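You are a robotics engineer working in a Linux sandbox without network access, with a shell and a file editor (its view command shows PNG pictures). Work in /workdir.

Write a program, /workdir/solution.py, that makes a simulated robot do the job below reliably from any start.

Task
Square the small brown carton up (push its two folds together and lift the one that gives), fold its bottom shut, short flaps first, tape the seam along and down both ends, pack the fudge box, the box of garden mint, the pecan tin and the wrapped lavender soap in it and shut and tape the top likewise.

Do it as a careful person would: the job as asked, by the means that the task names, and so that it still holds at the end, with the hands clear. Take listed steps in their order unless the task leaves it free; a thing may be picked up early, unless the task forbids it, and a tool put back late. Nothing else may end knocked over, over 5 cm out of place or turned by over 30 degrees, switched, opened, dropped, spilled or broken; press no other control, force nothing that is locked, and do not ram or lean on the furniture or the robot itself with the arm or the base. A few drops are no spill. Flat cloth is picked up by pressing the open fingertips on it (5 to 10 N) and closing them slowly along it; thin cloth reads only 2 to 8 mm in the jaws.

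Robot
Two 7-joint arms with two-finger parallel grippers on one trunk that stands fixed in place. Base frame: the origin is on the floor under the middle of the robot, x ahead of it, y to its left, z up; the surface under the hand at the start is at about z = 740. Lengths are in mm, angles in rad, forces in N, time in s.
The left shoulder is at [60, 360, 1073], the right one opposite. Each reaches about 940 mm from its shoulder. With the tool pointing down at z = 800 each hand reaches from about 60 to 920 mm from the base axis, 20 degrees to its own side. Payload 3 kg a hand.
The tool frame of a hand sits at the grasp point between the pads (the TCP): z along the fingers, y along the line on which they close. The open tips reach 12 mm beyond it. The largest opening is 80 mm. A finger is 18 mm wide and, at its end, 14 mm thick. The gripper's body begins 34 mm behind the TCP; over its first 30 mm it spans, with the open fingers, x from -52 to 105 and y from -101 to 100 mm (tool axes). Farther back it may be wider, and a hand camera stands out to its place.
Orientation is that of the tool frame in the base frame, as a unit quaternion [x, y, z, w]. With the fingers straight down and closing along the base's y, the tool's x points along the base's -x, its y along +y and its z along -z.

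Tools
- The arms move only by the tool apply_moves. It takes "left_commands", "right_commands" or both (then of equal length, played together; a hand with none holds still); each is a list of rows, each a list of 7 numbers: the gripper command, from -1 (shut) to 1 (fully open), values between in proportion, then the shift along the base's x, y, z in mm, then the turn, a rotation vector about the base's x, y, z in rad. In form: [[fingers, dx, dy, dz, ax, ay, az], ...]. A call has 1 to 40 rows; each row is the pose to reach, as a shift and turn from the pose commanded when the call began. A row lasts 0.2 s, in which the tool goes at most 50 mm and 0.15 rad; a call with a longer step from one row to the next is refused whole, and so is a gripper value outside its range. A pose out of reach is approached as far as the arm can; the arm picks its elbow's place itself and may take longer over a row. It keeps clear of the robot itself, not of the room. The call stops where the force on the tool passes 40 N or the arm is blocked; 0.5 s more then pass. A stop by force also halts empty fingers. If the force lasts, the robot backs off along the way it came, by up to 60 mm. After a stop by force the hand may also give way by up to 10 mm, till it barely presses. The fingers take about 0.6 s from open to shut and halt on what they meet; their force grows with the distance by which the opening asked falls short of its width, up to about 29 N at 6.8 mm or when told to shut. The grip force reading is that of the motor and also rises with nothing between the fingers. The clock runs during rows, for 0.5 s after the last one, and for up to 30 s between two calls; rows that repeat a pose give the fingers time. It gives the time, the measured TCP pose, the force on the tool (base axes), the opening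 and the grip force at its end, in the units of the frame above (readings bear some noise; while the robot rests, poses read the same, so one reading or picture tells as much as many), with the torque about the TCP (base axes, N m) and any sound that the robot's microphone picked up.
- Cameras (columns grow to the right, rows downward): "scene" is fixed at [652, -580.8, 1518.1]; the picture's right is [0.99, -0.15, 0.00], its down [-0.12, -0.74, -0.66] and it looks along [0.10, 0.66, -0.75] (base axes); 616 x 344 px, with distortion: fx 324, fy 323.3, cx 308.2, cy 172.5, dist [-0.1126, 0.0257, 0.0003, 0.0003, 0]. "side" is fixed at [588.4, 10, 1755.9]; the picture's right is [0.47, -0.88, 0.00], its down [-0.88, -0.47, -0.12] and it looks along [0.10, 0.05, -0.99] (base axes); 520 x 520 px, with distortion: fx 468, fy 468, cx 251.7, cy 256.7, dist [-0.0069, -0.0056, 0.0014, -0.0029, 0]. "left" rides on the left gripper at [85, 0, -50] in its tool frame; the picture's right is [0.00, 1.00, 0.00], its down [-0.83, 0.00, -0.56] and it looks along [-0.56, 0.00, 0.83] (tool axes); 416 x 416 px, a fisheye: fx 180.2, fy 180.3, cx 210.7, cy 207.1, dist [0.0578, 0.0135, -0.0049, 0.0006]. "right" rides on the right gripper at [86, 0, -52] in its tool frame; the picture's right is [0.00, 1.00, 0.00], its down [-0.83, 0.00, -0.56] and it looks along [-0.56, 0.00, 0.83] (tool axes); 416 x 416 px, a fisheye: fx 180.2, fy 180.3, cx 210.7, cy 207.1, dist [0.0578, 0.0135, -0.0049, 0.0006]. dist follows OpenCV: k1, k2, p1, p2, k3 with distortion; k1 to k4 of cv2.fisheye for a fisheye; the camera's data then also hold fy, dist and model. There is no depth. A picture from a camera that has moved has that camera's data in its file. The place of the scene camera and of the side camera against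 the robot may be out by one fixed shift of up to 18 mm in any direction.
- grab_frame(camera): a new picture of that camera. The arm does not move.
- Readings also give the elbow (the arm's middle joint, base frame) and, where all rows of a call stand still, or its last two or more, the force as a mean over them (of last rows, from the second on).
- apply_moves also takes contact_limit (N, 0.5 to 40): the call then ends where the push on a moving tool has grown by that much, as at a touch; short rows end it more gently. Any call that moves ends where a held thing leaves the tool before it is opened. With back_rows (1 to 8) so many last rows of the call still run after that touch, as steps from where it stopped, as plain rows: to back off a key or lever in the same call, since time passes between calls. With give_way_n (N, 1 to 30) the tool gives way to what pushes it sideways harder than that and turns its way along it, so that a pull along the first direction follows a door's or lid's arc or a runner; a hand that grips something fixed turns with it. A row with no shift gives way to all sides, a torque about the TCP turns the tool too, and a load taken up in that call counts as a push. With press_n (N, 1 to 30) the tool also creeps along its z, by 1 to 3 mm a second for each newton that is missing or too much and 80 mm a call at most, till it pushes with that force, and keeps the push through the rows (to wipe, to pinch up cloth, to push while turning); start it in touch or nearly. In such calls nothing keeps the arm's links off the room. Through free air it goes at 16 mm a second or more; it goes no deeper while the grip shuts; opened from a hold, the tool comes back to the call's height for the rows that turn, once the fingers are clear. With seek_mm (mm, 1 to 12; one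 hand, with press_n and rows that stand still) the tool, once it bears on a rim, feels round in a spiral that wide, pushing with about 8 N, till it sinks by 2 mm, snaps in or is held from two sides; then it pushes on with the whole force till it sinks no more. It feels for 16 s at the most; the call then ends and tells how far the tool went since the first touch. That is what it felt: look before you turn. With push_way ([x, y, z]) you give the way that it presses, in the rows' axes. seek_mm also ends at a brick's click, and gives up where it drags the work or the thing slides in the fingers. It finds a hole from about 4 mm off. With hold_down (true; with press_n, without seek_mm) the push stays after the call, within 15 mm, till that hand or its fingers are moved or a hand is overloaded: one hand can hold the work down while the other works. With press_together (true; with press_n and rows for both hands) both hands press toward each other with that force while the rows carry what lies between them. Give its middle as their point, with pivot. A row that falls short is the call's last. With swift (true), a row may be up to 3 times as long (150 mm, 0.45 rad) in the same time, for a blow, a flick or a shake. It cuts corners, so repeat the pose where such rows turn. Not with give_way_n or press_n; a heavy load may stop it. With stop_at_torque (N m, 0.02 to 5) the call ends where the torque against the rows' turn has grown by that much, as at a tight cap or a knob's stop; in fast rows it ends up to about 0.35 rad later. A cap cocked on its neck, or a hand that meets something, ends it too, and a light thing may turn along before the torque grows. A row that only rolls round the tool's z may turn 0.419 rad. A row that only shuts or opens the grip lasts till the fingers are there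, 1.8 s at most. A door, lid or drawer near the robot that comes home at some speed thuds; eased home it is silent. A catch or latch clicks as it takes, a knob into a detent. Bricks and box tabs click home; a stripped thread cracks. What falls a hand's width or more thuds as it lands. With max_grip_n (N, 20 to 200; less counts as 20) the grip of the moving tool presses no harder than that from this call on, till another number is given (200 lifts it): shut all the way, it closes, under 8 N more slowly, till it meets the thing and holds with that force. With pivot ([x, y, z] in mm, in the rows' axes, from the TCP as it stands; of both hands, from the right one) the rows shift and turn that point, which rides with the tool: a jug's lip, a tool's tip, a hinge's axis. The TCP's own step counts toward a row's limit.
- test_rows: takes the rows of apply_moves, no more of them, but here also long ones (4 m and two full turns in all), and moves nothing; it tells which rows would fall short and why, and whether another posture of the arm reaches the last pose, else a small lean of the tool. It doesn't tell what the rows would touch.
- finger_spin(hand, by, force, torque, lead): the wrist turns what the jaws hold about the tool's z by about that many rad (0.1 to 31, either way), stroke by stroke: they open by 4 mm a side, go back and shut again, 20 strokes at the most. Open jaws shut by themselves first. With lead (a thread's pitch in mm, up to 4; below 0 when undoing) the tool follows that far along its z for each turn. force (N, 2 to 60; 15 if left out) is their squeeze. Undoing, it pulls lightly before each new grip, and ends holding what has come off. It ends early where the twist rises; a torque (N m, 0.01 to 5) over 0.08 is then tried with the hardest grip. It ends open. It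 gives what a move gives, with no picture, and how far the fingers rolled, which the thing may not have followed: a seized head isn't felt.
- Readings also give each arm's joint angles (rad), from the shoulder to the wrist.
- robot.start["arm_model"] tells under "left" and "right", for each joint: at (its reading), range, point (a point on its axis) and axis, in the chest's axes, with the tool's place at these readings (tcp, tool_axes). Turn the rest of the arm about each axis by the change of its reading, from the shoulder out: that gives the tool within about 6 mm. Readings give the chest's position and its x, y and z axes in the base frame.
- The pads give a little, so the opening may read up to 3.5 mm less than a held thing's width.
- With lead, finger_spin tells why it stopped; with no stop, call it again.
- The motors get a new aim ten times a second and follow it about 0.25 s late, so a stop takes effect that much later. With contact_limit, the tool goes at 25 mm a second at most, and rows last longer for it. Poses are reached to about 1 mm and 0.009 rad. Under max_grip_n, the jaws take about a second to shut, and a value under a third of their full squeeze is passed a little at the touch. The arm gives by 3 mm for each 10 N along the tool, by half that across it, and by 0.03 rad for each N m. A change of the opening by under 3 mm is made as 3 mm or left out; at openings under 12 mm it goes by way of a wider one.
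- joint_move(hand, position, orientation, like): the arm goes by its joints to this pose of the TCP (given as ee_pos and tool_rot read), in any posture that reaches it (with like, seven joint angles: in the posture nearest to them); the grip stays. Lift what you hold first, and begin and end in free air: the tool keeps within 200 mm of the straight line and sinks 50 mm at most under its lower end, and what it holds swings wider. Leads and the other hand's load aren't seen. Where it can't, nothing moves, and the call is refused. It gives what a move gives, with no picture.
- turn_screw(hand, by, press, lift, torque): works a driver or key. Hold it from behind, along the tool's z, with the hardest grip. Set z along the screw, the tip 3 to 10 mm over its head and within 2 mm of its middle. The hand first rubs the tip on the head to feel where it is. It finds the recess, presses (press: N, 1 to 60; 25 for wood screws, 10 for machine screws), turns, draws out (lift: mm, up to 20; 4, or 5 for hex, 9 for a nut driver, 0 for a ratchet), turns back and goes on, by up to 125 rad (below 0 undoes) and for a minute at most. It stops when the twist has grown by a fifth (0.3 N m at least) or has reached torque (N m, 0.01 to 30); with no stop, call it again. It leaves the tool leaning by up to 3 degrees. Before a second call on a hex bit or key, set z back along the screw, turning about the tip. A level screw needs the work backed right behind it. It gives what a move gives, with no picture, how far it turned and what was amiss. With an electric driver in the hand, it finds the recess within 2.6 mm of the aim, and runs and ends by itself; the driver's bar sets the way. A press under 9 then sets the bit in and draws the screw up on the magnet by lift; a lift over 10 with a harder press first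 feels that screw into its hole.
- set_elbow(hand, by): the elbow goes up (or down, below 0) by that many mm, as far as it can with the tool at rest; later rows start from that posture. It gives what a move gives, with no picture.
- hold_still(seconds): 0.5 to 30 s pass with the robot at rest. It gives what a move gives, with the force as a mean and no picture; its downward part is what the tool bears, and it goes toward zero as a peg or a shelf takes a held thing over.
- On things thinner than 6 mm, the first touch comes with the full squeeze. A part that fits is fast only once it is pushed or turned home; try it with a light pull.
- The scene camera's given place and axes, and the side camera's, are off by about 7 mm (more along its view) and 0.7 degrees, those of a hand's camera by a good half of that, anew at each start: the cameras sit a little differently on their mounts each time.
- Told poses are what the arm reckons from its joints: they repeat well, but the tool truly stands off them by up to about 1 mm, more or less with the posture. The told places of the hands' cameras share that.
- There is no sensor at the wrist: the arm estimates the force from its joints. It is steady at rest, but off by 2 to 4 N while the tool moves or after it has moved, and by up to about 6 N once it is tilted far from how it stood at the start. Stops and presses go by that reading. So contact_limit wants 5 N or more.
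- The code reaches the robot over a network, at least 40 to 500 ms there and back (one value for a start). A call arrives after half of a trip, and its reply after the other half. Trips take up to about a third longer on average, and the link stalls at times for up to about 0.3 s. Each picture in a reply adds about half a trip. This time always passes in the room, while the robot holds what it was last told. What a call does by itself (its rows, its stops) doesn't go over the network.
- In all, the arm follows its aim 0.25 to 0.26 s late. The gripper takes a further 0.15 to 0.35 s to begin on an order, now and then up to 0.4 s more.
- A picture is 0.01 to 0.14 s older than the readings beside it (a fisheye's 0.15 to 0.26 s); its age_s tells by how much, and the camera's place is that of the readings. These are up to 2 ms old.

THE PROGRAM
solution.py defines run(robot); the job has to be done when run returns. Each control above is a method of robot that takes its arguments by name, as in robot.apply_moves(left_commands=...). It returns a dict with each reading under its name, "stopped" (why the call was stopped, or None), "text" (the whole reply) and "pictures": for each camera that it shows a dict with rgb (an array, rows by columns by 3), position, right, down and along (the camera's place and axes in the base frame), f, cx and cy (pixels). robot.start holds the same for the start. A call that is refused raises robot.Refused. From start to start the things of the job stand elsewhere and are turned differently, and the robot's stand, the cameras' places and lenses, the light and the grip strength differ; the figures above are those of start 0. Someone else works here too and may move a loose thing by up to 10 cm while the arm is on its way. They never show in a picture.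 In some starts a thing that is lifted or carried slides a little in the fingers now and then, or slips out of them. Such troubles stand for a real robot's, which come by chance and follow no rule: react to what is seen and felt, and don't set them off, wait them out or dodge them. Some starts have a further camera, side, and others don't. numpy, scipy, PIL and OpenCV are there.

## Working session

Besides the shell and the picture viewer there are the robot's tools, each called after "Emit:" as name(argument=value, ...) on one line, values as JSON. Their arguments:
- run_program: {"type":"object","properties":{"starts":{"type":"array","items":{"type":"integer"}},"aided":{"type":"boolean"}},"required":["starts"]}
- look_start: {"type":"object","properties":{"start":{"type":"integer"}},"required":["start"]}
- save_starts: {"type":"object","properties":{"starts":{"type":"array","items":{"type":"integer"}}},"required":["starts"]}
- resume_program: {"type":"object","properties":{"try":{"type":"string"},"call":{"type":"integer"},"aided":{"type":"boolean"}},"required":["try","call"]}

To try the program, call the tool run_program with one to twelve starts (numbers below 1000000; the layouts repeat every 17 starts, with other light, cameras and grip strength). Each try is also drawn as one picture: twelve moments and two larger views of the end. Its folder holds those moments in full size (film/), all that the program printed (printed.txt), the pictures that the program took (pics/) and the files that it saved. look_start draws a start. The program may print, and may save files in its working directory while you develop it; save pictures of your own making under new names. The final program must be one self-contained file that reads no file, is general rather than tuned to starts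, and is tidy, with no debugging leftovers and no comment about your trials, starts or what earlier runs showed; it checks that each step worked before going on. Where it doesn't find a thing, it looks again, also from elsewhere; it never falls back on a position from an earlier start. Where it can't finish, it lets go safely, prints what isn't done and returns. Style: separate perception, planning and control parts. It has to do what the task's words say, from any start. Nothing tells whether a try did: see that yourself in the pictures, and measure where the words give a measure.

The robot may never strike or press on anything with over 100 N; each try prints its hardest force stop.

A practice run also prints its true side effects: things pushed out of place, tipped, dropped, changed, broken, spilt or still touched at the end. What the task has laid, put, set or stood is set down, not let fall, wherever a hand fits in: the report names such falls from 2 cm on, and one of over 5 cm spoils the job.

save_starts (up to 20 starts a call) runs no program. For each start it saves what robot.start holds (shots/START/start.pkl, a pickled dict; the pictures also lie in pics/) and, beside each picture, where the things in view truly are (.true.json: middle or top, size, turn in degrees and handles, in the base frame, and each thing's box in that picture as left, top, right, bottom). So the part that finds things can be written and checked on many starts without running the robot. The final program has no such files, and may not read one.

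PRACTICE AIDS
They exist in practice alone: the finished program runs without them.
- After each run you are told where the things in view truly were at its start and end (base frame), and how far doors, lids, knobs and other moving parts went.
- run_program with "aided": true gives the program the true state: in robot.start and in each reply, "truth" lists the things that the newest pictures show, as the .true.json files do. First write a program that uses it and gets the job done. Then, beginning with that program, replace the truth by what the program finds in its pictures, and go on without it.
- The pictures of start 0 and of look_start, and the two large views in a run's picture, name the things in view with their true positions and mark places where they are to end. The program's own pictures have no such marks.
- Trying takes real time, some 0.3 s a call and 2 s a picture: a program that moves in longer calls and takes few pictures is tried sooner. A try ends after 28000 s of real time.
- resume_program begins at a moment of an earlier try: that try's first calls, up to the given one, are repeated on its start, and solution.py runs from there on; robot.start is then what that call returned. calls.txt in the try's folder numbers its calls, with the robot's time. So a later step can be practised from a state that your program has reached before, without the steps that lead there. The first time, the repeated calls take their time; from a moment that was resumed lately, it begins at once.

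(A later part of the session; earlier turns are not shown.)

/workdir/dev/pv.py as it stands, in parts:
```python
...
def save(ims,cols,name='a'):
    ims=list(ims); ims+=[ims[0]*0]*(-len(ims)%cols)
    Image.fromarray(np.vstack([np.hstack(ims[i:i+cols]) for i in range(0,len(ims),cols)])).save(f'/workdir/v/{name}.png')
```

View /workdir/v/a.png

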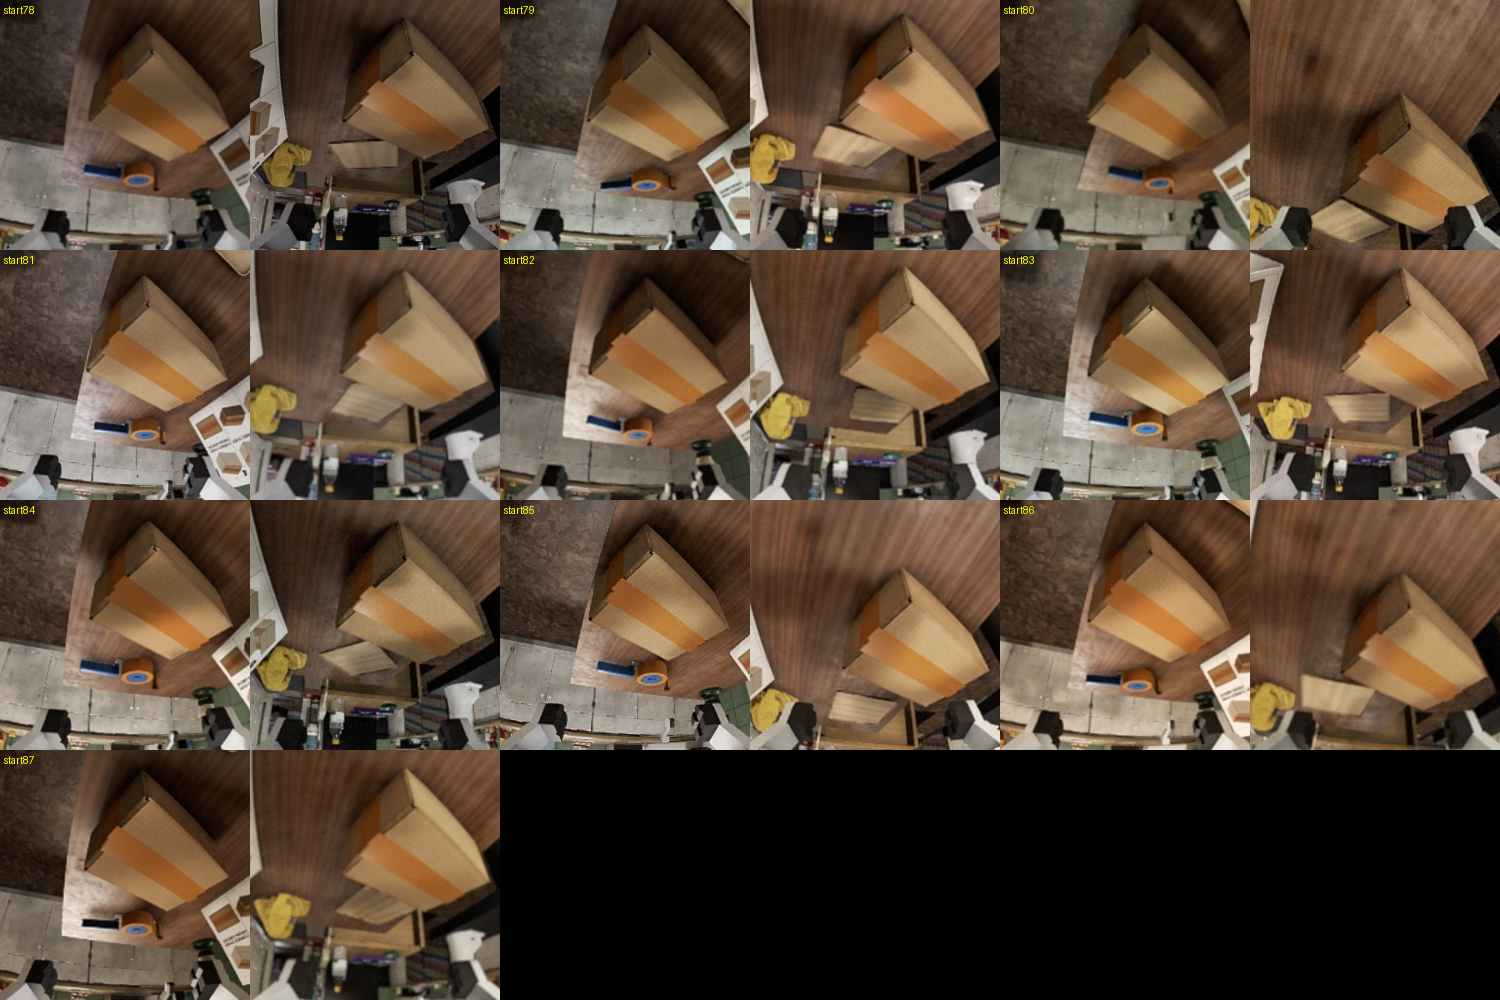

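View /workdir/runs/106_start85/film.png

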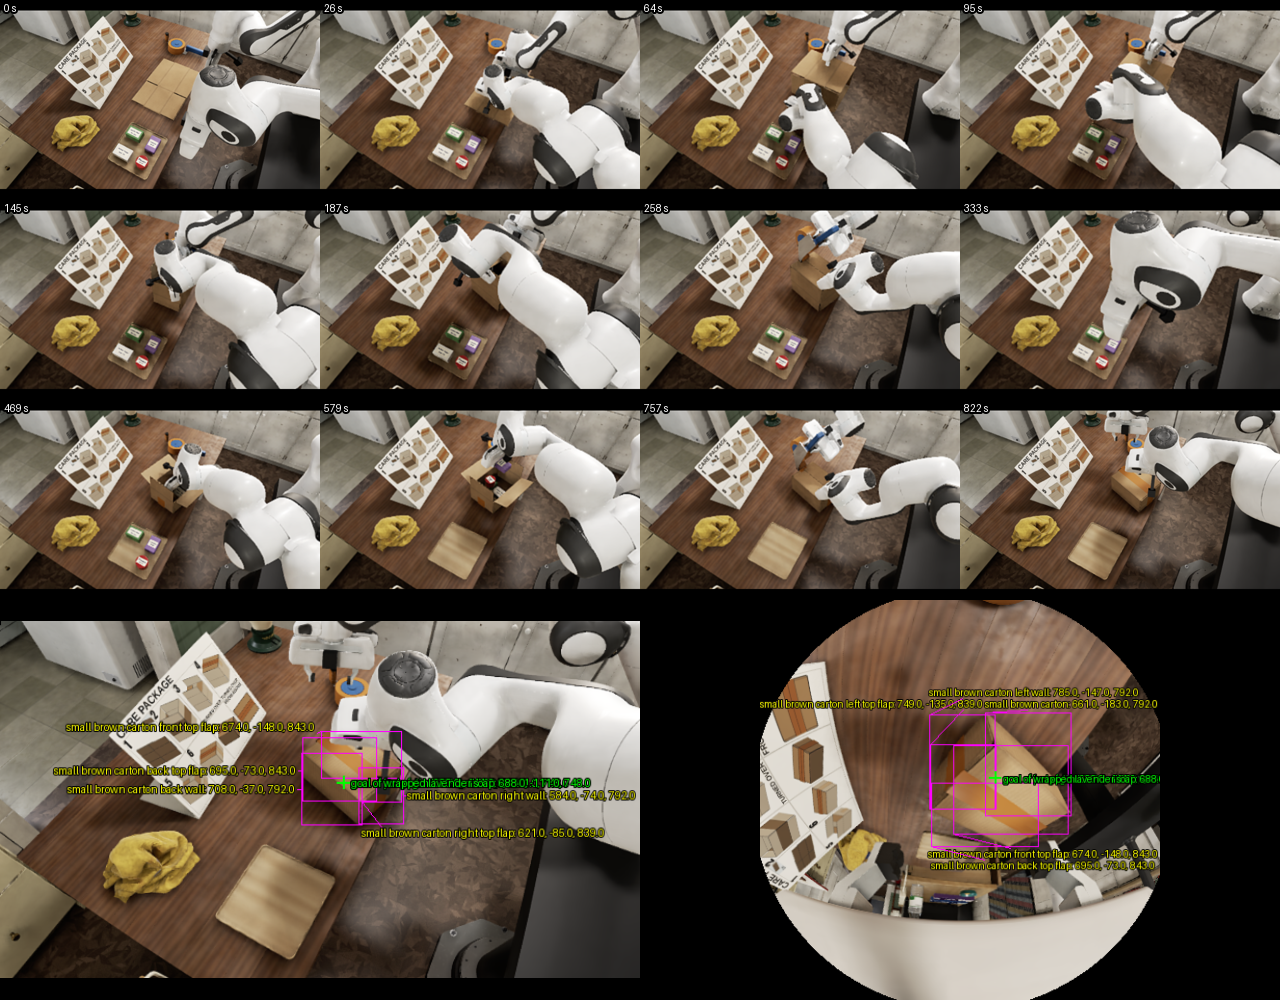

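```bash
cd /workdir && md5sum solution.py && wc -l solution.py && ls runs | grep '^106' && echo && cat runs/106_start85/printed.txt | head -30 && echo && grep -n -i -B6 -A14 'left the tool' runs/106_start85/calls.txt | cut -c1-220 | head -60
```

```text
06287fa675b79c11f4a9451b8f00d889  solution.py
2122 solution.py
106_start78
106_start79
106_start80
106_start81
106_start82
106_start83
106_start84
106_start85
106_start86
106_start87

Starting the step anew: stopped in row 28 (right hand): the held thing left the tool; the commanded pose is now the measured one.
The carton is packed and taped.
```

```bash
cd /workdir && ls runs/106_start83 && ls runs/106_start83/pics | grep png | tr '\n' ' ' && echo && ls runs/106_start83/film && cat dev/ends.py && head -5 runs/106_start83/calls.txt | cut -c1-200; wc -l runs/106_start83/calls.txt
```

```text
calls.txt
film
film.png
pics
printed.txt
solution.py
000_left.png 000_right.png 000_scene.png 000_side.png 002_left.png 003_right.png 006_left.png 007_right.png 009_left.png 010_right.png 013_left.png 014_right.png 022_left.png 023_right.png 054_left.png 055_right.png 070_left.png 071_right.png 081_left.png 082_right.png 093_left.png 094_right.png 102_left.png 103_right.png 107_right.png 109_right.png 116_right.png 118_right.png 124_right.png 127_right.png 129_right.png 146_right.png 154_right.png 156_right.png 159_left.png 160_right.png 163_left.png 164_right.png 166_left.png 167_right.png 183_left.png 184_right.png 186_left.png 187_right.png 195_left.png 196_right.png 209_left.png 210_right.png 215_left.png 217_left.png 231_left.png 232_right.png 235_left.png 240_left.png 242_left.png 256_left.png 257_right.png 260_left.png 264_left.png 266_left.png 280_left.png 281_right.png 284_left.png 289_left.png 291_left.png 305_left.png 306_right.png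 309_left.png 316_left.png 317_right.png 327_left.png 328_right.png 340_left.png 341_right.png 348_left.png 349_right.png 352_right.png 354_right.png 359_right.png 361_right.png 367_right.png 370_right.png 372_right.png 387_right.png 394_right.png 396_right.png 398_left.png 399_right.png 403_left.png 404_right.png 
00_0s.png
01_27s.png
02_66s.png
03_97s.png
04_148s.png
05_189s.png
06_265s.png
07_337s.png
08_470s.png
09_584s.png
10_774s.png
11_820s.png
import sys,glob,os,json
from PIL import Image,ImageDraw
import numpy as np
sys.path.insert(0,'/workdir/bak/final2')
def pics(r): return sorted((int(os.path.basename(f).split('_')[0]),f) for f in glob.glob(r+'/pics/*.png'))
rows=[]
for r in sorted(glob.glob(f'/workdir/runs/{sys.argv[1]}_*')):
    P=pics(r); last=[f for n,f in P[-2:]]
    im=Image.new('RGB',(500,250))
    for k,f in enumerate(last): im.paste(Image.open(f).convert('RGB').crop((83,50,333,300)),(250*k,0))
    ImageDraw.Draw(im).text((4,4),r.split('_')[-1],fill='yellow'); rows.append(im)
W=Image.new('RGB',(1500,250*((len(rows)+2)//3)))
for k,im in enumerate(rows): W.paste(im,(500*(k%3),250*(k//3)))
W.save('/workdir/v/a.png')
1 1.8 s apply_moves
2 2.0 s grab_frame
3 2.3 s grab_frame
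4 6.2 s apply_moves
5 6.4 s grab_frame
354 runs/106_start83/calls.txt
```

```bash
cd /workdir && cat > dev/mont83.py <<'EOF'
from PIL import Image, ImageDraw
r='/workdir/runs/106_start83/pics/'
fs=['209_left','231_left','232_right','256_left','257_right','280_left','281_right','305_left','306_right','309_left','316_left','317_right']
W=Image.new('RGB',(416*4,416*3))
for k,f in enumerate(fs):
    im=Image.open(r+f+'.png').convert('RGB'); ImageDraw.Draw(im).text((4,4),f,fill='yellow'); W.paste(im,(416*(k%4),416*(k//4)))
W.save('/workdir/v/b.png')
EOF
python dev/mont83.py; ls runs/106_start85/pics | grep png | tr '\n' ' '; echo; wc -l runs/106_start85/calls.txt; ls runs/106_start85/film; grep -n "Starting the step anew" -B25 -A12 solution.py | head -90
```

```text
000_left.png 000_right.png 000_scene.png 000_side.png 002_left.png 003_right.png 006_left.png 007_right.png 009_left.png 010_right.png 013_left.png 014_right.png 022_left.png 023_right.png 054_left.png 055_right.png 070_left.png 071_right.png 081_left.png 082_right.png 093_left.png 094_right.png 103_left.png 104_right.png 109_right.png 111_right.png 117_right.png 119_right.png 125_right.png 128_right.png 130_right.png 147_right.png 156_right.png 158_right.png 170_right.png 172_right.png 174_left.png 175_right.png 178_left.png 179_right.png 181_left.png 182_right.png 199_left.png 200_right.png 203_left.png 204_right.png 212_left.png 213_right.png 224_left.png 225_right.png 230_left.png 232_left.png 246_left.png 247_right.png 250_left.png 254_left.png 256_left.png 270_left.png 271_right.png 274_left.png 279_left.png 281_left.png 295_left.png 296_right.png 299_left.png 303_left.png 305_left.png 319_left.png 320_right.png 323_left.png 330_left.png 331_right.png 342_left.png 343_right.png 355_left.png 356_right.png 362_left.png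 363_right.png 366_right.png 368_right.png 375_right.png 377_right.png 382_right.png 385_right.png 387_right.png 402_right.png 410_right.png 412_right.png 414_left.png 415_right.png 418_left.png 419_right.png 
369 runs/106_start85/calls.txt
00_0s.png
01_26s.png
02_64s.png
03_95s.png
04_145s.png
05_187s.png
06_258s.png
07_333s.png
08_469s.png
09_579s.png
10_757s.png
11_822s.png
1568-    def seek(self, name, hand, find):
1569-        """Looks for a thing from high up, from one place after another."""
1570-        for shift in SURVEY_SHIFTS:
1571-            pose = surveying(hand, shift)
1572-            found = find([self.view_from(hand, pose)], pose.p + X * 110, (320, 280))
1573-            if found:
1574-                return found
1575-        raise Trouble(f'the {name} is not to be seen')
1576-
1577-    def locate(self, name, hand, find, thing, close_looks):
1578-        """Finds a thing from close by; where it is gone from its last place, seeks it first."""
1579-        for _ in range(3):
1580-            poses = close_looks(thing)
1581-            self.arms.travel(**{hand: within_reach(hand, poses[0].at_height(CARRYING + 50))})
1582-            views = [self.view_from(hand, pose) for pose in poses]
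1583-            found = find(views, place_of(thing), (120, 120))
1584-            if found and distance(found, thing) < 40:
1585-                return found
1586-            thing = found or self.seek(name, hand, find)
1587-        raise Trouble(f'the {name} is not to be seen from close by')
1588-
1589-    def attempt(self, act):
1590-        try:
1591-            act()
1592-        except Trouble as trouble:
1593:            print(f'Starting the step anew: {trouble}.')
1594-            self.withdraw()
1595-
1596-    def until(self, done, act, tries=3, loose=range(4), outcomes=()):
1597-        """Does something to the carton and looks at it, until it is as wanted."""
1598-        for _ in range(tries):
1599-            if done():
1600-                return
1601-            before = self.carton
1602-            self.attempt(act)
1603-            self.look(before, *outcomes, loose=loose)
1604-        if not done():
1605-            raise Trouble('the carton does not come out as it should')
```

View /workdir/v/b.png

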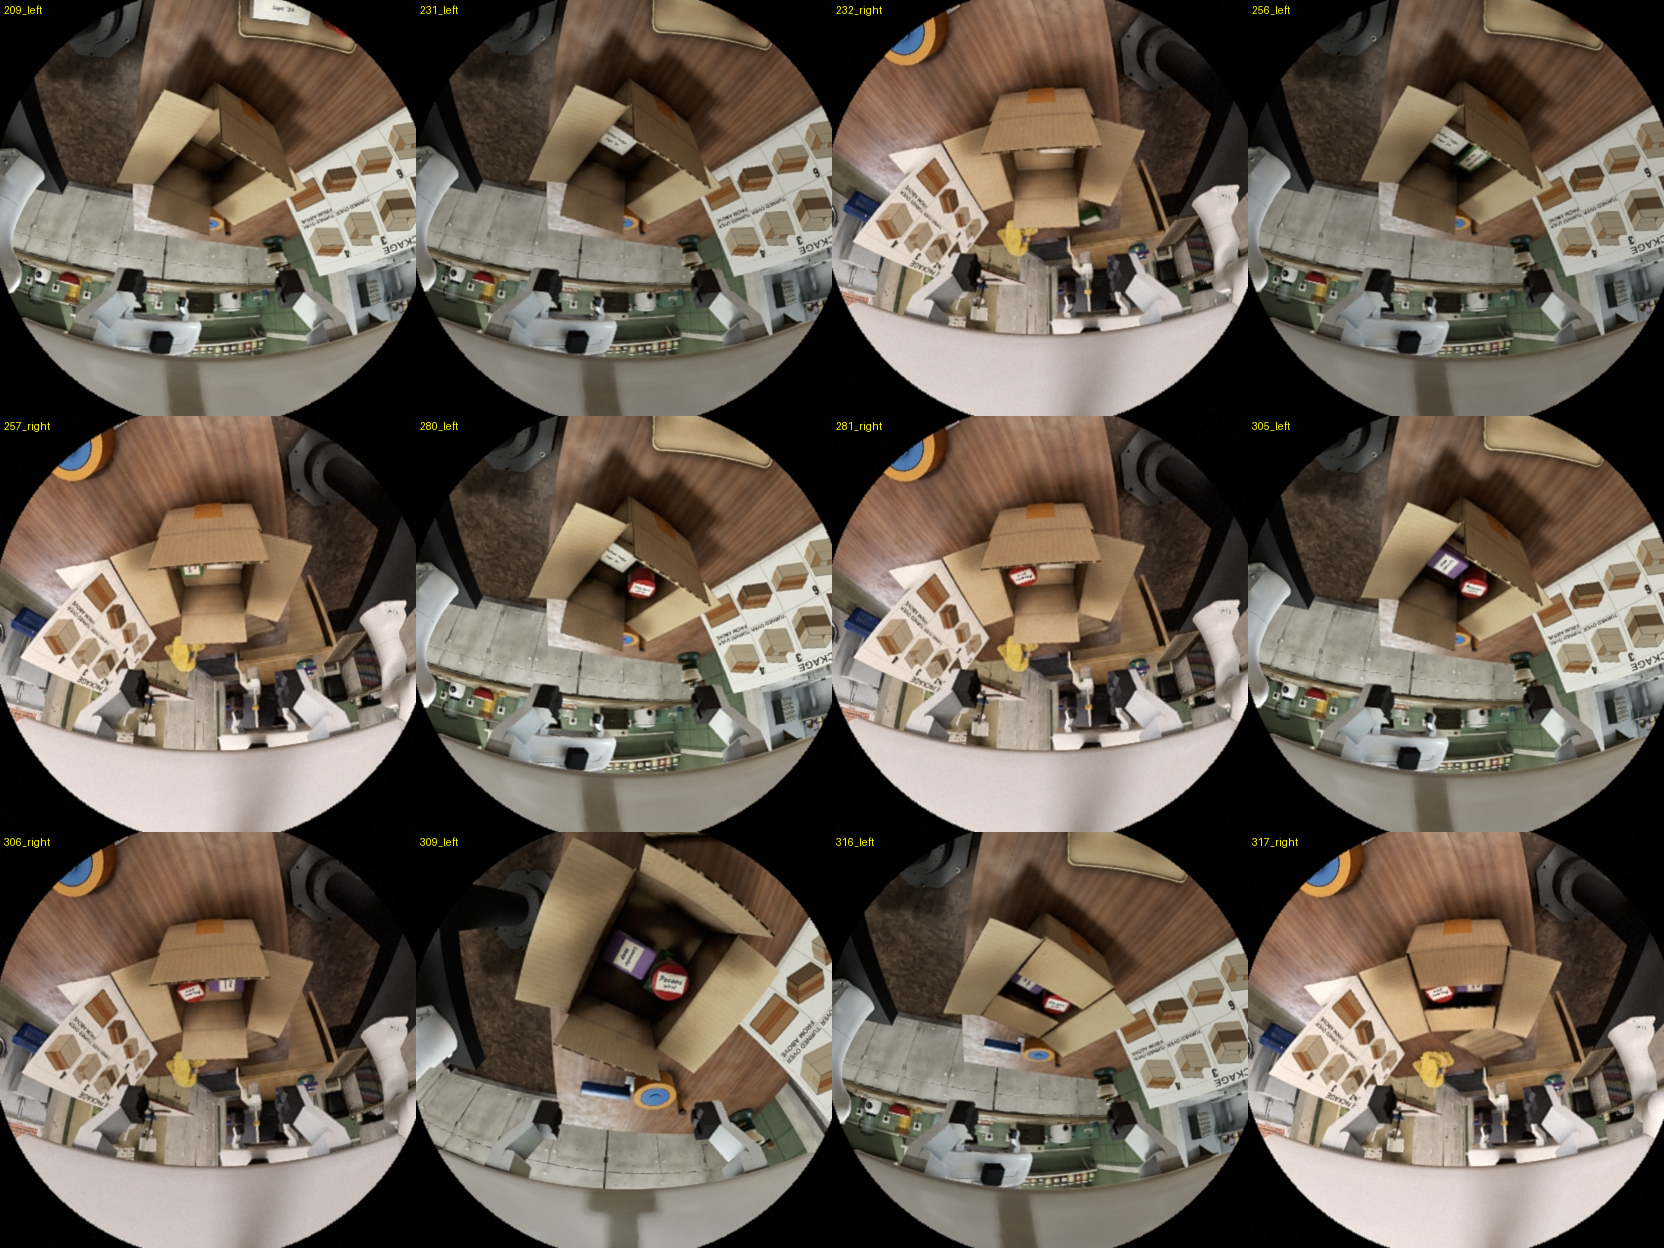

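```bash
cd /workdir && cat > dev/mont85.py <<'EOF'
from PIL import Image, ImageDraw
r='/workdir/runs/106_start85/pics/'
fs=['109_right','128_right','130_right','147_right','156_right','158_right','170_right','172_right','174_left','175_right','178_left','179_right']
W=Image.new('RGB',(416*4,416*3))
for k,f in enumerate(fs):
    im=Image.open(r+f+'.png').convert('RGB'); ImageDraw.Draw(im).text((4,4),f,fill='yellow'); W.paste(im,(416*(k%4),416*(k//4)))
W.save('/workdir/v/b.png')
EOF
python dev/mont85.py; sed -n 105,175p runs/106_start85/calls.txt | tr '\n' ';'; echo; grep -n "def " solution.py | sed -n '/tape\|gun/p'
```

```text
105 255.7 s apply_moves;106 258.4 s apply_moves;107 262.6 s apply_moves;108 264.1 s apply_moves;109 270.8 s apply_moves;110 279.5 s apply_moves;111 280.6 s apply_moves;112 282.1 s apply_moves;113 285.2 s apply_moves;114 290.0 s apply_moves;115 292.3 s apply_moves;116 292.5 s grab_frame;117 298.6 s apply_moves;118 300.0 s apply_moves;119 301.3 s apply_moves;120 303.7 s apply_moves;121 307.6 s apply_moves;122 309.4 s apply_moves;123 311.3 s apply_moves;124 311.5 s grab_frame;125 313.4 s apply_moves;126 313.6 s grab_frame;127 315.8 s apply_moves;128 317.9 s apply_moves;129 320.8 s apply_moves;130 322.5 s apply_moves;131 327.0 s apply_moves;132 328.1 s apply_moves;133 330.2 s apply_moves;134 331.4 s apply_moves;135 333.3 s apply_moves;136 333.5 s grab_frame;137 335.5 s apply_moves;138 335.6 s grab_frame;139 339.9 s apply_moves;140 340.1 s grab_frame;141 340.4 s grab_frame;142 343.3 s joint_move;143 345.4 s apply_moves;144 345.5 s grab_frame;145 345.8 s grab_frame;146 348.3 s apply_moves;147 348.5 s grab_frame;148 348.8 s grab_frame;149 350.8 s joint_move;150 355.4 s apply_moves;151 357.9 s apply_moves;152 359.4 s apply_moves;153 364.3 s apply_moves;154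 366.4 s apply_moves;155 367.9 s apply_moves;156 372.2 s apply_moves;157 373.7 s apply_moves;158 378.4 s apply_moves;159 380.9 s apply_moves;160 382.4 s apply_moves;161 384.1 s apply_moves;162 389.6 s apply_moves;163 389.7 s grab_frame;164 390.0 s grab_frame;165 392.2 s joint_move;166 393.0 s apply_moves;167 393.2 s grab_frame;168 393.5 s grab_frame;169 396.8 s apply_moves;170 398.4 s apply_moves;171 404.4 s apply_moves;172 408.0 s hold_still;173 410.7 s apply_moves;174 412.4 s apply_moves;175 412.6 s grab_frame;
373:    def gun(self, stance, turn):
687:def find_gun(views, near, span):
689:    def fit(gun, span):
692:    def merit(gun):
788:def tape_shares(views, carton):
942:def tape_watching_poses(carton):
1165:def gun_axes(heading, pitch):
1170:def gun_close_looks(carton, gun):
1189:def gun_turning_place(carton, home):
1195:def gun_pulling(table, carton, gun, grip, goal):
1205:def is_handy(carton, gun, grip):
1211:def gun_righting(gun, goal):
1223:def gun_flipping(gun, goal):
1237:def gun_sliding(gun, turning_place, home):
1248:def gun_raising(gun):
1835:    def tape(self):
1846:    def is_taped(self):
1855:    def tape_seam(self):
1876:    def gun_at_carton(self, back):
1888:    def lay_gun_down(self, way):
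1904:    def lay_tape(self, hold):
1928:    def press_tape_on(self, pose_at, places, push):
1938:    def find_gun(self):
1950:    def grip_gun(self, grip):
1958:    def let_gun_go(self):
1964:    def bring_gun_home(self, home):
1974:    def shift_gun(self, home):
1987:    def pull_gun(self, way):
```

View /workdir/v/b.png

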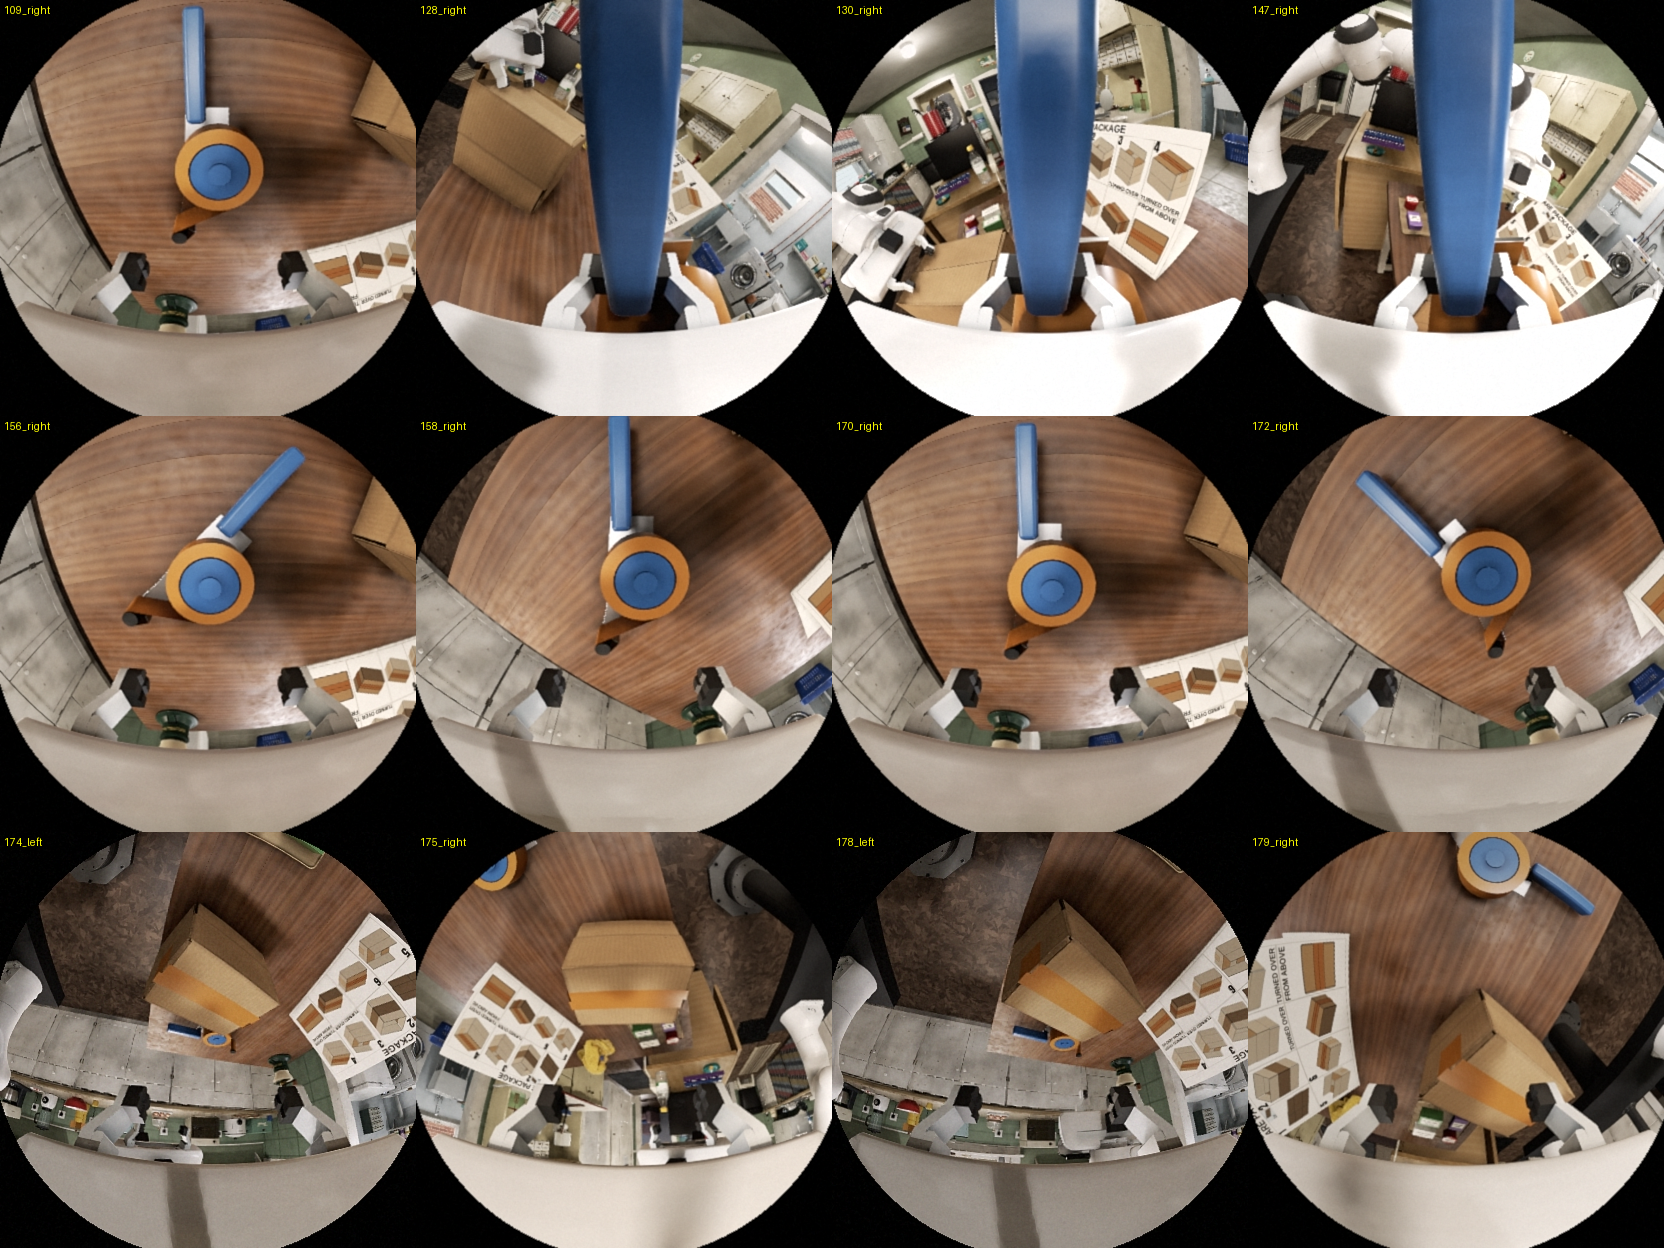

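```bash
cd /workdir && sed -n 1830,2010p solution.py; echo ------; echo 83; sed -n 112,140p runs/106_start83/calls.txt | tr '\n' ';'; echo; echo 85;  sed -n 113,142p runs/106_start85/calls.txt | tr '\n' ';'
```

```text
        arms.move_pairs([*back, raised(back[-1], 90)])
        self.carton = carton.with_flaps(LONG_FLAPS, 38)

    # ---- taping

    def tape(self):
        home = self.find_gun()
        for _ in range(6):
            self.attempt(self.tape_seam)
            self.bring_gun_home(home)
            if self.is_taped():
                return
            self.fold_shut()
            self.make_room_for('left')
        raise Trouble('the tape does not lie along the seam and down both ends')

    def is_taped(self):
        self.look(loose=LONG_FLAPS)
        views = self.views_from(tape_watching_poses(self.carton))
        shut = fit_carton(views, self.carton.with_flaps(LONG_FLAPS, 90), ())
        if min(tape_shares(views, shut)) < 0.7:
            return False
        self.carton = shut
        return True

    def tape_seam(self):
        arms = self.arms
        hold = holding_shut(self.carton)
        arms.move(left=[hold.shifted(Z * 110), hold.shifted(Z * 60)])
        self.hold_down(hold)
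        way = gun_raising(self.find_gun())
        self.grip_gun(way[0])
        gripped = self.view('right')
        arms.move(right=way)
        try:
            for pose in (way[-1], taping(self.carton, *TAPING_READY).shifted(-self.carton.v * 130)):
                arms.move(right=pose)
                if handle_has_slid(gripped, self.view('right')):
                    raise Trouble('the tape gun has slid in the fingers')
            with self.gun_at_carton(way[-1]):
                self.lay_tape(hold)
        finally:
            if arms.holds('right'):
                self.lay_gun_down(way[::-1])

    @contextmanager
    def gun_at_carton(self, back):
        """Lifts the gun over the carton and takes it back if anything goes wrong meanwhile."""
        arms = self.arms
        posture, high = arms.joints('right'), self.carton.top[2] + 260
        try:
            yield
        except Trouble:
            if arms.holds('right'):
                arms.move(right=arms.aim['right'].at_height(high), step=20, may_stop=True)
                arms.swing('right', back.at_height(high), posture)
            raise

    def lay_gun_down(self, way):
        """Takes the gun along its way, allowing for how far it has slid through the fingers."""
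        now = self.arms.aim['right']
        slide = handle_slide(self.view('right'), now)
        self.arms.move(right=[now.shifted(Z * slide / 4),
                              *(pose.shifted(pose.R[:, 0] * slide) for pose in way)])
        self.let_gun_go()

    def hold_down(self, pose):
        """Presses the left hand on the carton, firmly enough to keep it from sliding."""
        free = self.arms.force('left')[2]
        for depth in (6, 9, 12):
            self.arms.move(left=pose.shifted(-Z * depth), step=6)
            if self.arms.force('left')[2] - free > 12:
                return

    def lay_tape(self, hold):
        """Up the far end, along the seam and down the near end; drawing away cuts the tape."""
        arms, carton = self.arms, self.carton
        at, through = partial(taping, carton), partial(taping_way, carton)
        arms.move(right=[at(*TAPING_READY), at(128, -FAR_DOWN, 108)])
        far = self.press_tape_on(lambda along: at(along, -FAR_DOWN, 108), range(108, 95, -3), 14)
        arms.move(right=through((far, -FAR_DOWN, 108), (far - 1, -8, 108), (far - 2, 0, 85),
                                (98, 4, 55), (80, 6, 55)), step=5)
        steady = steadying(carton)
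        arms.move(left=[hold.shifted(Z * 30 - carton.u * 20),
                        steady.shifted(Z * 50 + carton.v * 60 - carton.u * 70),
                        steady.shifted(Z * 15)])
        self.hold_down(steady)
        arms.move(right=[at(0, 7, 55), at(-95, 7, 55)], step=6)
        arms.move(right=through((-95, 7, 55), (-108, 8, 55), (-121, 7, 30), (-123, -12, -20)),
                  step=8)
        near = self.press_tape_on(lambda along: at(along, -12, -20), range(-117, -104, 3), 4.5)
        arms.move(right=at(near, -NEAR_DOWN, -20), step=3)
        arms.move(right=through((near, -NEAR_DOWN, -20), (-135, -NEAR_DOWN, -10),
                                (-160, -NEAR_DOWN, 25), (-220, -40, 45)), step=12)
        self.carton = carton.with_flaps(LONG_FLAPS, 90)
        arms.move(steady.shifted(Z * 110 + carton.v * 60),
                  [at(-155, 30, 65), at(-90, 30, 65).shifted(-carton.v * 160)])

    def press_tape_on(self, pose_at, places, push):
        """Brings the roller up to a wall till the tape is heard to take or the push is felt."""
        free = self.arms.force('right')
        for place in places:
            self.arms.move(right=[pose_at(place)] * 2, step=3)
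            felt = abs((self.arms.force('right') - free) @ self.carton.u)
            if 'rip' in self.arms.heard or felt > push:
                break
        return place

    def find_gun(self):
        self.gun = self.locate('tape gun', 'right', find_gun, self.gun,
                               partial(gun_close_looks, self.carton))
        return self.gun

    def come_down_on(self, pose):
        """Takes the right hand over the pose and down to it, feeling its way at the end."""
        arms = self.arms
        arms.travel(right=within_reach('right', pose.at_height(max(arms.aim['right'].p[2], 940))))
        arms.move(right=pose.shifted(Z * 55))
        return arms.move(right=pose, contact_limit=10, may_stop=True)

    def grip_gun(self, grip):
        width = self.gun.handle_width
        if not self.come_down_on(grip.opened(width + 22)):
            raise Trouble("the fingers do not get past the gun's handle")
        self.arms.set_grip('right', 0, max_grip_n=200)
        if abs(self.arms.width('right') - width) > 4:
            raise Trouble("the gun's handle is not between the fingers")

    def let_gun_go(self):
        pose = self.arms.aim['right'].opened(44)
        self.arms.move(right=pose)
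        self.arms.move(right=[pose.shifted(Z * 120),
                              within_reach('right', pose.opened(80).at_height(1040))])

    def bring_gun_home(self, home):
        """If the gun has come to lie elsewhere or has fallen over, gets it back to its place."""
        self.make_room_for('right')
        for _ in range(9):
            gun = self.find_gun()
            if is_at(gun, home) and gun.stance == ON_PLATE:
                return
            self.attempt(partial(self.shift_gun, home))
        raise Trouble('the tape gun does not get back to its place')

    def shift_gun(self, home):
        carton, gun = self.carton, self.gun
        clear = gun_turning_place(carton, home)
        way = {ON_BACK: gun_righting(gun, clear), PLATE_UP: gun_flipping(gun, clear),
               ON_PLATE: gun_sliding(gun, clear, home)}[gun.stance]
        if is_handy(carton, gun, way[0]):
            self.grip_gun(way[0])
            self.arms.move(right=way, step=20)
            self.gun = home if gun.stance == ON_PLATE else clear
        else:
            self.pull_gun(gun_pulling(self.table, carton, gun, way[0], clear))
        self.let_gun_go()

    def pull_gun(self, way):
        self.come_down_on(way[0])
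        self.arms.move(right=way, step=10)
        self.gun = self.gun.moved(*place_of(self.gun) + way[-1].p - way[0].p)

    # ---- turning over and opening

    def turn_over(self):
        goal = working_place(self.table, self.carton, ALONG, 205)
        self.look(loose=())
        self.until(lambda: is_at(self.carton, goal), partial(self.shove, goal), 4, ())
        on_end = Rolling(self.carton).after
        self.until(lambda: self.carton.stance == UPRIGHT, self.roll_over, loose=(),
                   outcomes=(on_end, Rolling(on_end).after))

    def shove(self, goal):
        way = shoving(self.carton, goal)
        self.make_room_for('right')
        self.arms.move(right=[way[0].shifted(Z * 100), way[0].shifted(Z * 20)])
        self.arms.move(right=way, step=8)
        self.arms.move(right=way[-1].shifted(Z * 100))
        self.carton = goal

    def roll_over(self):
------
83
112 287.5 s apply_moves;113 292.2 s apply_moves;114 294.5 s apply_moves;115 294.7 s grab_frame;116 301.7 s apply_moves;117 303.0 s apply_moves;118 305.1 s apply_moves;119 308.9 s apply_moves;120 310.0 s apply_moves;121 311.9 s apply_moves;122 312.1 s grab_frame;123 314.2 s apply_moves;124 314.5 s grab_frame;125 318.5 s apply_moves;126 318.7 s grab_frame;127 319.0 s grab_frame;128 322.1 s joint_move;129 324.8 s apply_moves;130 325.0 s grab_frame;131 325.3 s grab_frame;132 328.3 s apply_moves;133 328.5 s grab_frame;134 328.8 s grab_frame;135 333.9 s apply_moves;136 337.2 s apply_moves;137 338.7 s apply_moves;138 343.6 s apply_moves;139 345.7 s apply_moves;140 347.3 s apply_moves;
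85
113 285.2 s apply_moves;114 290.0 s apply_moves;115 292.3 s apply_moves;116 292.5 s grab_frame;117 298.6 s apply_moves;118 300.0 s apply_moves;119 301.3 s apply_moves;120 303.7 s apply_moves;121 307.6 s apply_moves;122 309.4 s apply_moves;123 311.3 s apply_moves;124 311.5 s grab_frame;125 313.4 s apply_moves;126 313.6 s grab_frame;127 315.8 s apply_moves;128 317.9 s apply_moves;129 320.8 s apply_moves;130 322.5 s apply_moves;131 327.0 s apply_moves;132 328.1 s apply_moves;133 330.2 s apply_moves;134 331.4 s apply_moves;135 333.3 s apply_moves;136 333.5 s grab_frame;137 335.5 s apply_moves;138 335.6 s grab_frame;139 339.9 s apply_moves;140 340.1 s grab_frame;141 340.4 s grab_frame;142 343.3 s joint_move;
```

```bash
cd /workdir && for s in 78 79 80 81 82 83 84 85 86 87; do echo -n "$s: "; ls runs/106_start$s/pics | grep png | sed 's/.png//; s/_left/L/; s/_right/R/' | awk -F'[LR_]' '$1>=140 && $1<=215' | tr '\n' ' '; echo; done
```

```text
78: 145R 153R 155R 157L 158R 162L 163R 165L 166R 182L 183R 185L 186R 194L 195R 206L 207R 213L 215L 
79: 144R 152R 154R 156L 157R 161L 162R 164L 165R 181L 182R 184L 185R 193L 194R 206L 207R 213L 215L 
80: 145R 147R 152R 156R 158R 176R 184R 186R 188L 189R 192L 193R 195L 196R 213L 214R 
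81: 144R 152R 154R 157L 158R 161L 162R 164L 165R 181L 182R 185L 186R 194L 195R 206L 207R 213L 215L 
82: 146R 154R 156R 158L 160R 163L 164R 166L 167R 183L 184R 186L 187R 195L 196R 209L 210R 214L 
83: 146R 154R 156R 159L 160R 163L 164R 166L 167R 183L 184R 186L 187R 195L 196R 209L 210R 215L 
84: 153R 161R 163R 166L 167R 170L 171R 173L 174R 190L 191R 193L 194R 202L 203R 
85: 147R 156R 158R 170R 172R 174L 175R 178L 179R 181L 182R 199L 200R 203L 204R 212L 213R 
86: 143R 151R 153R 155L 156R 158L 159R 161L 162R 179L 180R 182L 183R 191L 192R 203L 204R 209L 211L 
87: 144R 152R 154R 157L 158R 161L 162R 164L 165R 181L 182R 184L 185R 193L 194R 206L 208R 213L 215L 
```

```bash
cd /workdir && cat > dev/seq.py <<'EOF'
import sys,glob,os
r=f'/workdir/runs/106_start{sys.argv[1]}'
pics=sorted(os.path.basename(f)[:-4] for f in glob.glob(r+'/pics/*.png') if not os.path.basename(f).startswith('000'))
calls=[l.split() for l in open(r+'/calls.txt')]
out=[];k=0;prev=0
for c in calls:
    n,t,name=int(c[0]),float(c[1]),c[3]
    if name=='grab_frame': out.append(f'[{pics[k]}@{n}]');k+=1
    else: out.append(f'{name[0]}{t-prev:.1f}')
    prev=t
print(sys.argv[1],len(calls),'calls',prev,'s',len(pics),'pics')
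if len(sys.argv)>2: print(' '.join(out[int(sys.argv[2]):int(sys.argv[3])]))
EOF
for s in 78 79 80 81 82 83 84 85 86 87; do python dev/seq.py $s; done; echo; python dev/seq.py 85 88 165; echo; python dev/seq.py 83 86 150; echo; python dev/seq.py 80 0 135; echo; python dev/seq.py 84 0 110;  echo; python dev/seq.py 83 0 100
```

```text
78 352 calls 786.7 s 86 pics
79 354 calls 772.7 s 86 pics
80 382 calls 833.0 s 103 pics
81 352 calls 863.4 s 86 pics
82 352 calls 808.0 s 86 pics
83 354 calls 819.8 s 86 pics
84 360 calls 815.2 s 88 pics
85 369 calls 822.2 s 88 pics
86 368 calls 785.1 s 90 pics
87 352 calls 796.6 s 86 pics

85 369 calls 822.2 s 88 pics
a1.9 [117_right@90] a1.9 [119_right@92] a2.5 a2.2 a2.9 a2.0 [125_right@97] a5.0 a0.9 [128_right@100] a2.4 [130_right@102] a1.7 a2.3 a8.7 a2.7 a4.2 a1.5 a6.7 a8.7 a1.1 a1.5 a3.1 a4.8 a2.3 [147_right@116] a6.1 a1.4 a1.3 a2.4 a3.9 a1.8 a1.9 [156_right@124] a1.9 [158_right@126] a2.2 a2.1 a2.9 a1.7 a4.5 a1.1 a2.1 a1.2 a1.9 [170_right@136] a2.0 [172_right@138] a4.3 [174_left@140] [175_right@141] j2.9 a2.1 [178_left@144] [179_right@145] a2.5 [181_left@147] [182_right@148] j2.0 a4.6 a2.5 a1.5 a4.9 a2.1 a1.5 a4.3 a1.5 a4.7 a2.5 a1.5 a1.7 a5.5 [199_left@163] [200_right@164] j2.2

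83 354 calls 819.8 s 86 pics
a2.0 a2.0 [116_right@89] a2.0 [118_right@91] a2.3 a2.1 a2.9 a1.9 [124_right@96] a5.2 a0.9 [127_right@99] a2.5 [129_right@101] a1.7 a2.4 a8.7 a2.7 a4.2 a1.5 a6.7 a8.7 a1.2 a1.5 a3.1 a4.7 a2.3 [146_right@115] a7.0 a1.3 a2.1 a3.8 a1.1 a1.9 [154_right@122] a2.1 [156_right@124] a4.0 [159_left@126] [160_right@127] j3.1 a2.7 [163_left@130] [164_right@131] a3.0 [166_left@133] [167_right@134] a5.1 a3.3 a1.5 a4.9 a2.1 a1.6 a4.4 a1.5 a4.7 a2.5 a1.5 a1.8 a5.7 [183_left@148] [184_right@149] a1.5

80 382 calls 833.0 s 103 pics
a1.6 [002_left@2] [003_right@3] a3.7 [006_left@5] [007_right@6] a2.8 [009_left@8] [010_right@9] a4.4 [013_left@11] [014_right@12] a2.2 [016_left@14] [017_right@15] a3.7 [020_left@17] [021_right@18] a2.6 [023_left@20] [024_right@21] a4.5 [027_left@23] [028_right@24] a3.6 [030_left@26] [031_right@27] a4.4 [034_left@29] [035_right@30] a2.7 [037_left@32] [038_right@33] a5.2 [041_left@35] [042_right@36] a3.6 [044_left@38] a6.1 a1.2 a4.0 a1.2 a1.5 [052_left@44] [053_right@45] j1.7 j0.9 a5.1 a1.9 a1.3 a2.4 a6.4 a3.6 a3.2 a1.0 a5.5 a4.2 a0.8 a0.8 a1.8 a4.6 h12.6 a5.4 a1.0 a5.0 [084_left@66] [085_right@67] j3.9 a3.3 j4.7 a2.6 a1.2 a1.4 a5.6 a1.8 a3.5 a2.9 [100_left@78] [101_right@79] j7.9 a4.3 a6.7 h10.6 a2.6 a2.7 [110_left@86] [111_right@87] a3.5 a2.0 a1.4 a1.8 a5.2 a1.4 a1.0 a3.2 [122_left@96] [123_right@97] j1.9 a2.8 a4.6 h5.6 a3.6 a2.0 [131_left@104] [132_right@105] j3.2 a3.0 a2.0 [137_right@109] a1.8 [139_right@111] a2.9 a2.8 a1.8 a2.0 [145_right@116] a1.9 [147_right@118] a2.2 a2.2 a2.8 a1.7 [152_right@123] a4.9 a0.8 [156_right@126] a3.1 [158_right@128] a1.4 a2.2 a8.6 a2.7 a4.7 a1.4 a0.8

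84 360 calls 815.2 s 88 pics
a1.6 [002_left@2] [003_right@3] a3.8 [006_left@5] [007_right@6] a2.7 [009_left@8] [010_right@9] a4.5 [013_left@11] [014_right@12] a6.4 a1.2 a5.0 a2.0 a2.2 [022_left@18] [023_right@19] j2.2 a4.5 a1.4 a4.0 a2.1 a2.6 [033_left@26] [034_right@27] j2.1 a5.1 a2.0 a1.4 a2.5 a6.5 a3.6 a3.3 a1.1 a5.1 a4.2 a0.9 a0.8 a1.9 a4.6 h12.7 a5.5 a1.0 a5.0 [064_left@47] [065_right@48] j3.1 a2.7 j4.2 a2.7 a1.3 a1.8 a6.1 a1.9 a1.1 a3.4 [079_left@59] [080_right@60] j3.7 a4.6 a6.6 h10.7 a2.7 a2.7 [090_left@67] [091_right@68] a3.6 a1.8 a1.5 a1.8 a5.2 a1.3 a1.0 a3.3 [102_left@77] [103_right@78] a3.5 a4.7 h5.6 a4.2 a1.9 [111_left@84] [112_right@85] a3.5 a1.8 [115_right@88] a1.9 [117_right@90] a3.0 a2.8 a1.9 a1.9 [123_right@95] a1.9 [125_right@97] a2.2 a2.1 a2.8 a1.9 [131_right@102] a4.9 a0.9 [134_right@105] a2.4 [136_right@107] a1.5 a2.3 a8.6

83 354 calls 819.8 s 86 pics
a1.8 [002_left@2] [003_right@3] a3.9 [006_left@5] [007_right@6] a2.9 [009_left@8] [010_right@9] a4.7 [013_left@11] [014_right@12] a6.1 a1.3 a4.1 a1.4 a2.5 [022_left@18] [023_right@19] j2.7 a5.2 a2.8 a1.3 a2.5 a6.5 a3.9 a3.4 a1.1 a5.1 a4.3 a0.9 a1.1 a1.9 a4.7 h12.6 a5.6 a1.1 a5.1 [054_left@39] [055_right@40] j2.4 j2.5 a2.7 j4.2 a2.9 a1.3 a1.3 a6.4 a1.7 a1.1 a2.7 [070_left@52] [071_right@53] j3.8 a4.0 a6.8 h10.7 a2.7 a2.9 [081_left@60] [082_right@61] a3.6 a2.2 a1.5 a1.7 a5.1 a1.5 a1.1 a3.3 [093_left@70] [094_right@71] a3.6 a5.2 h5.7 a3.5 a2.1 [102_left@77] [103_right@78] a3.3 a1.9 [107_right@81] a2.1 [109_right@83] a3.0 a2.9 a0.9 a2.0 a2.0 [116_right@89] a2.0 [118_right@91] a2.3 a2.1 a2.9 a1.9 [124_right@96] a5.2 a0.9 [127_right@99] a2.5
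```

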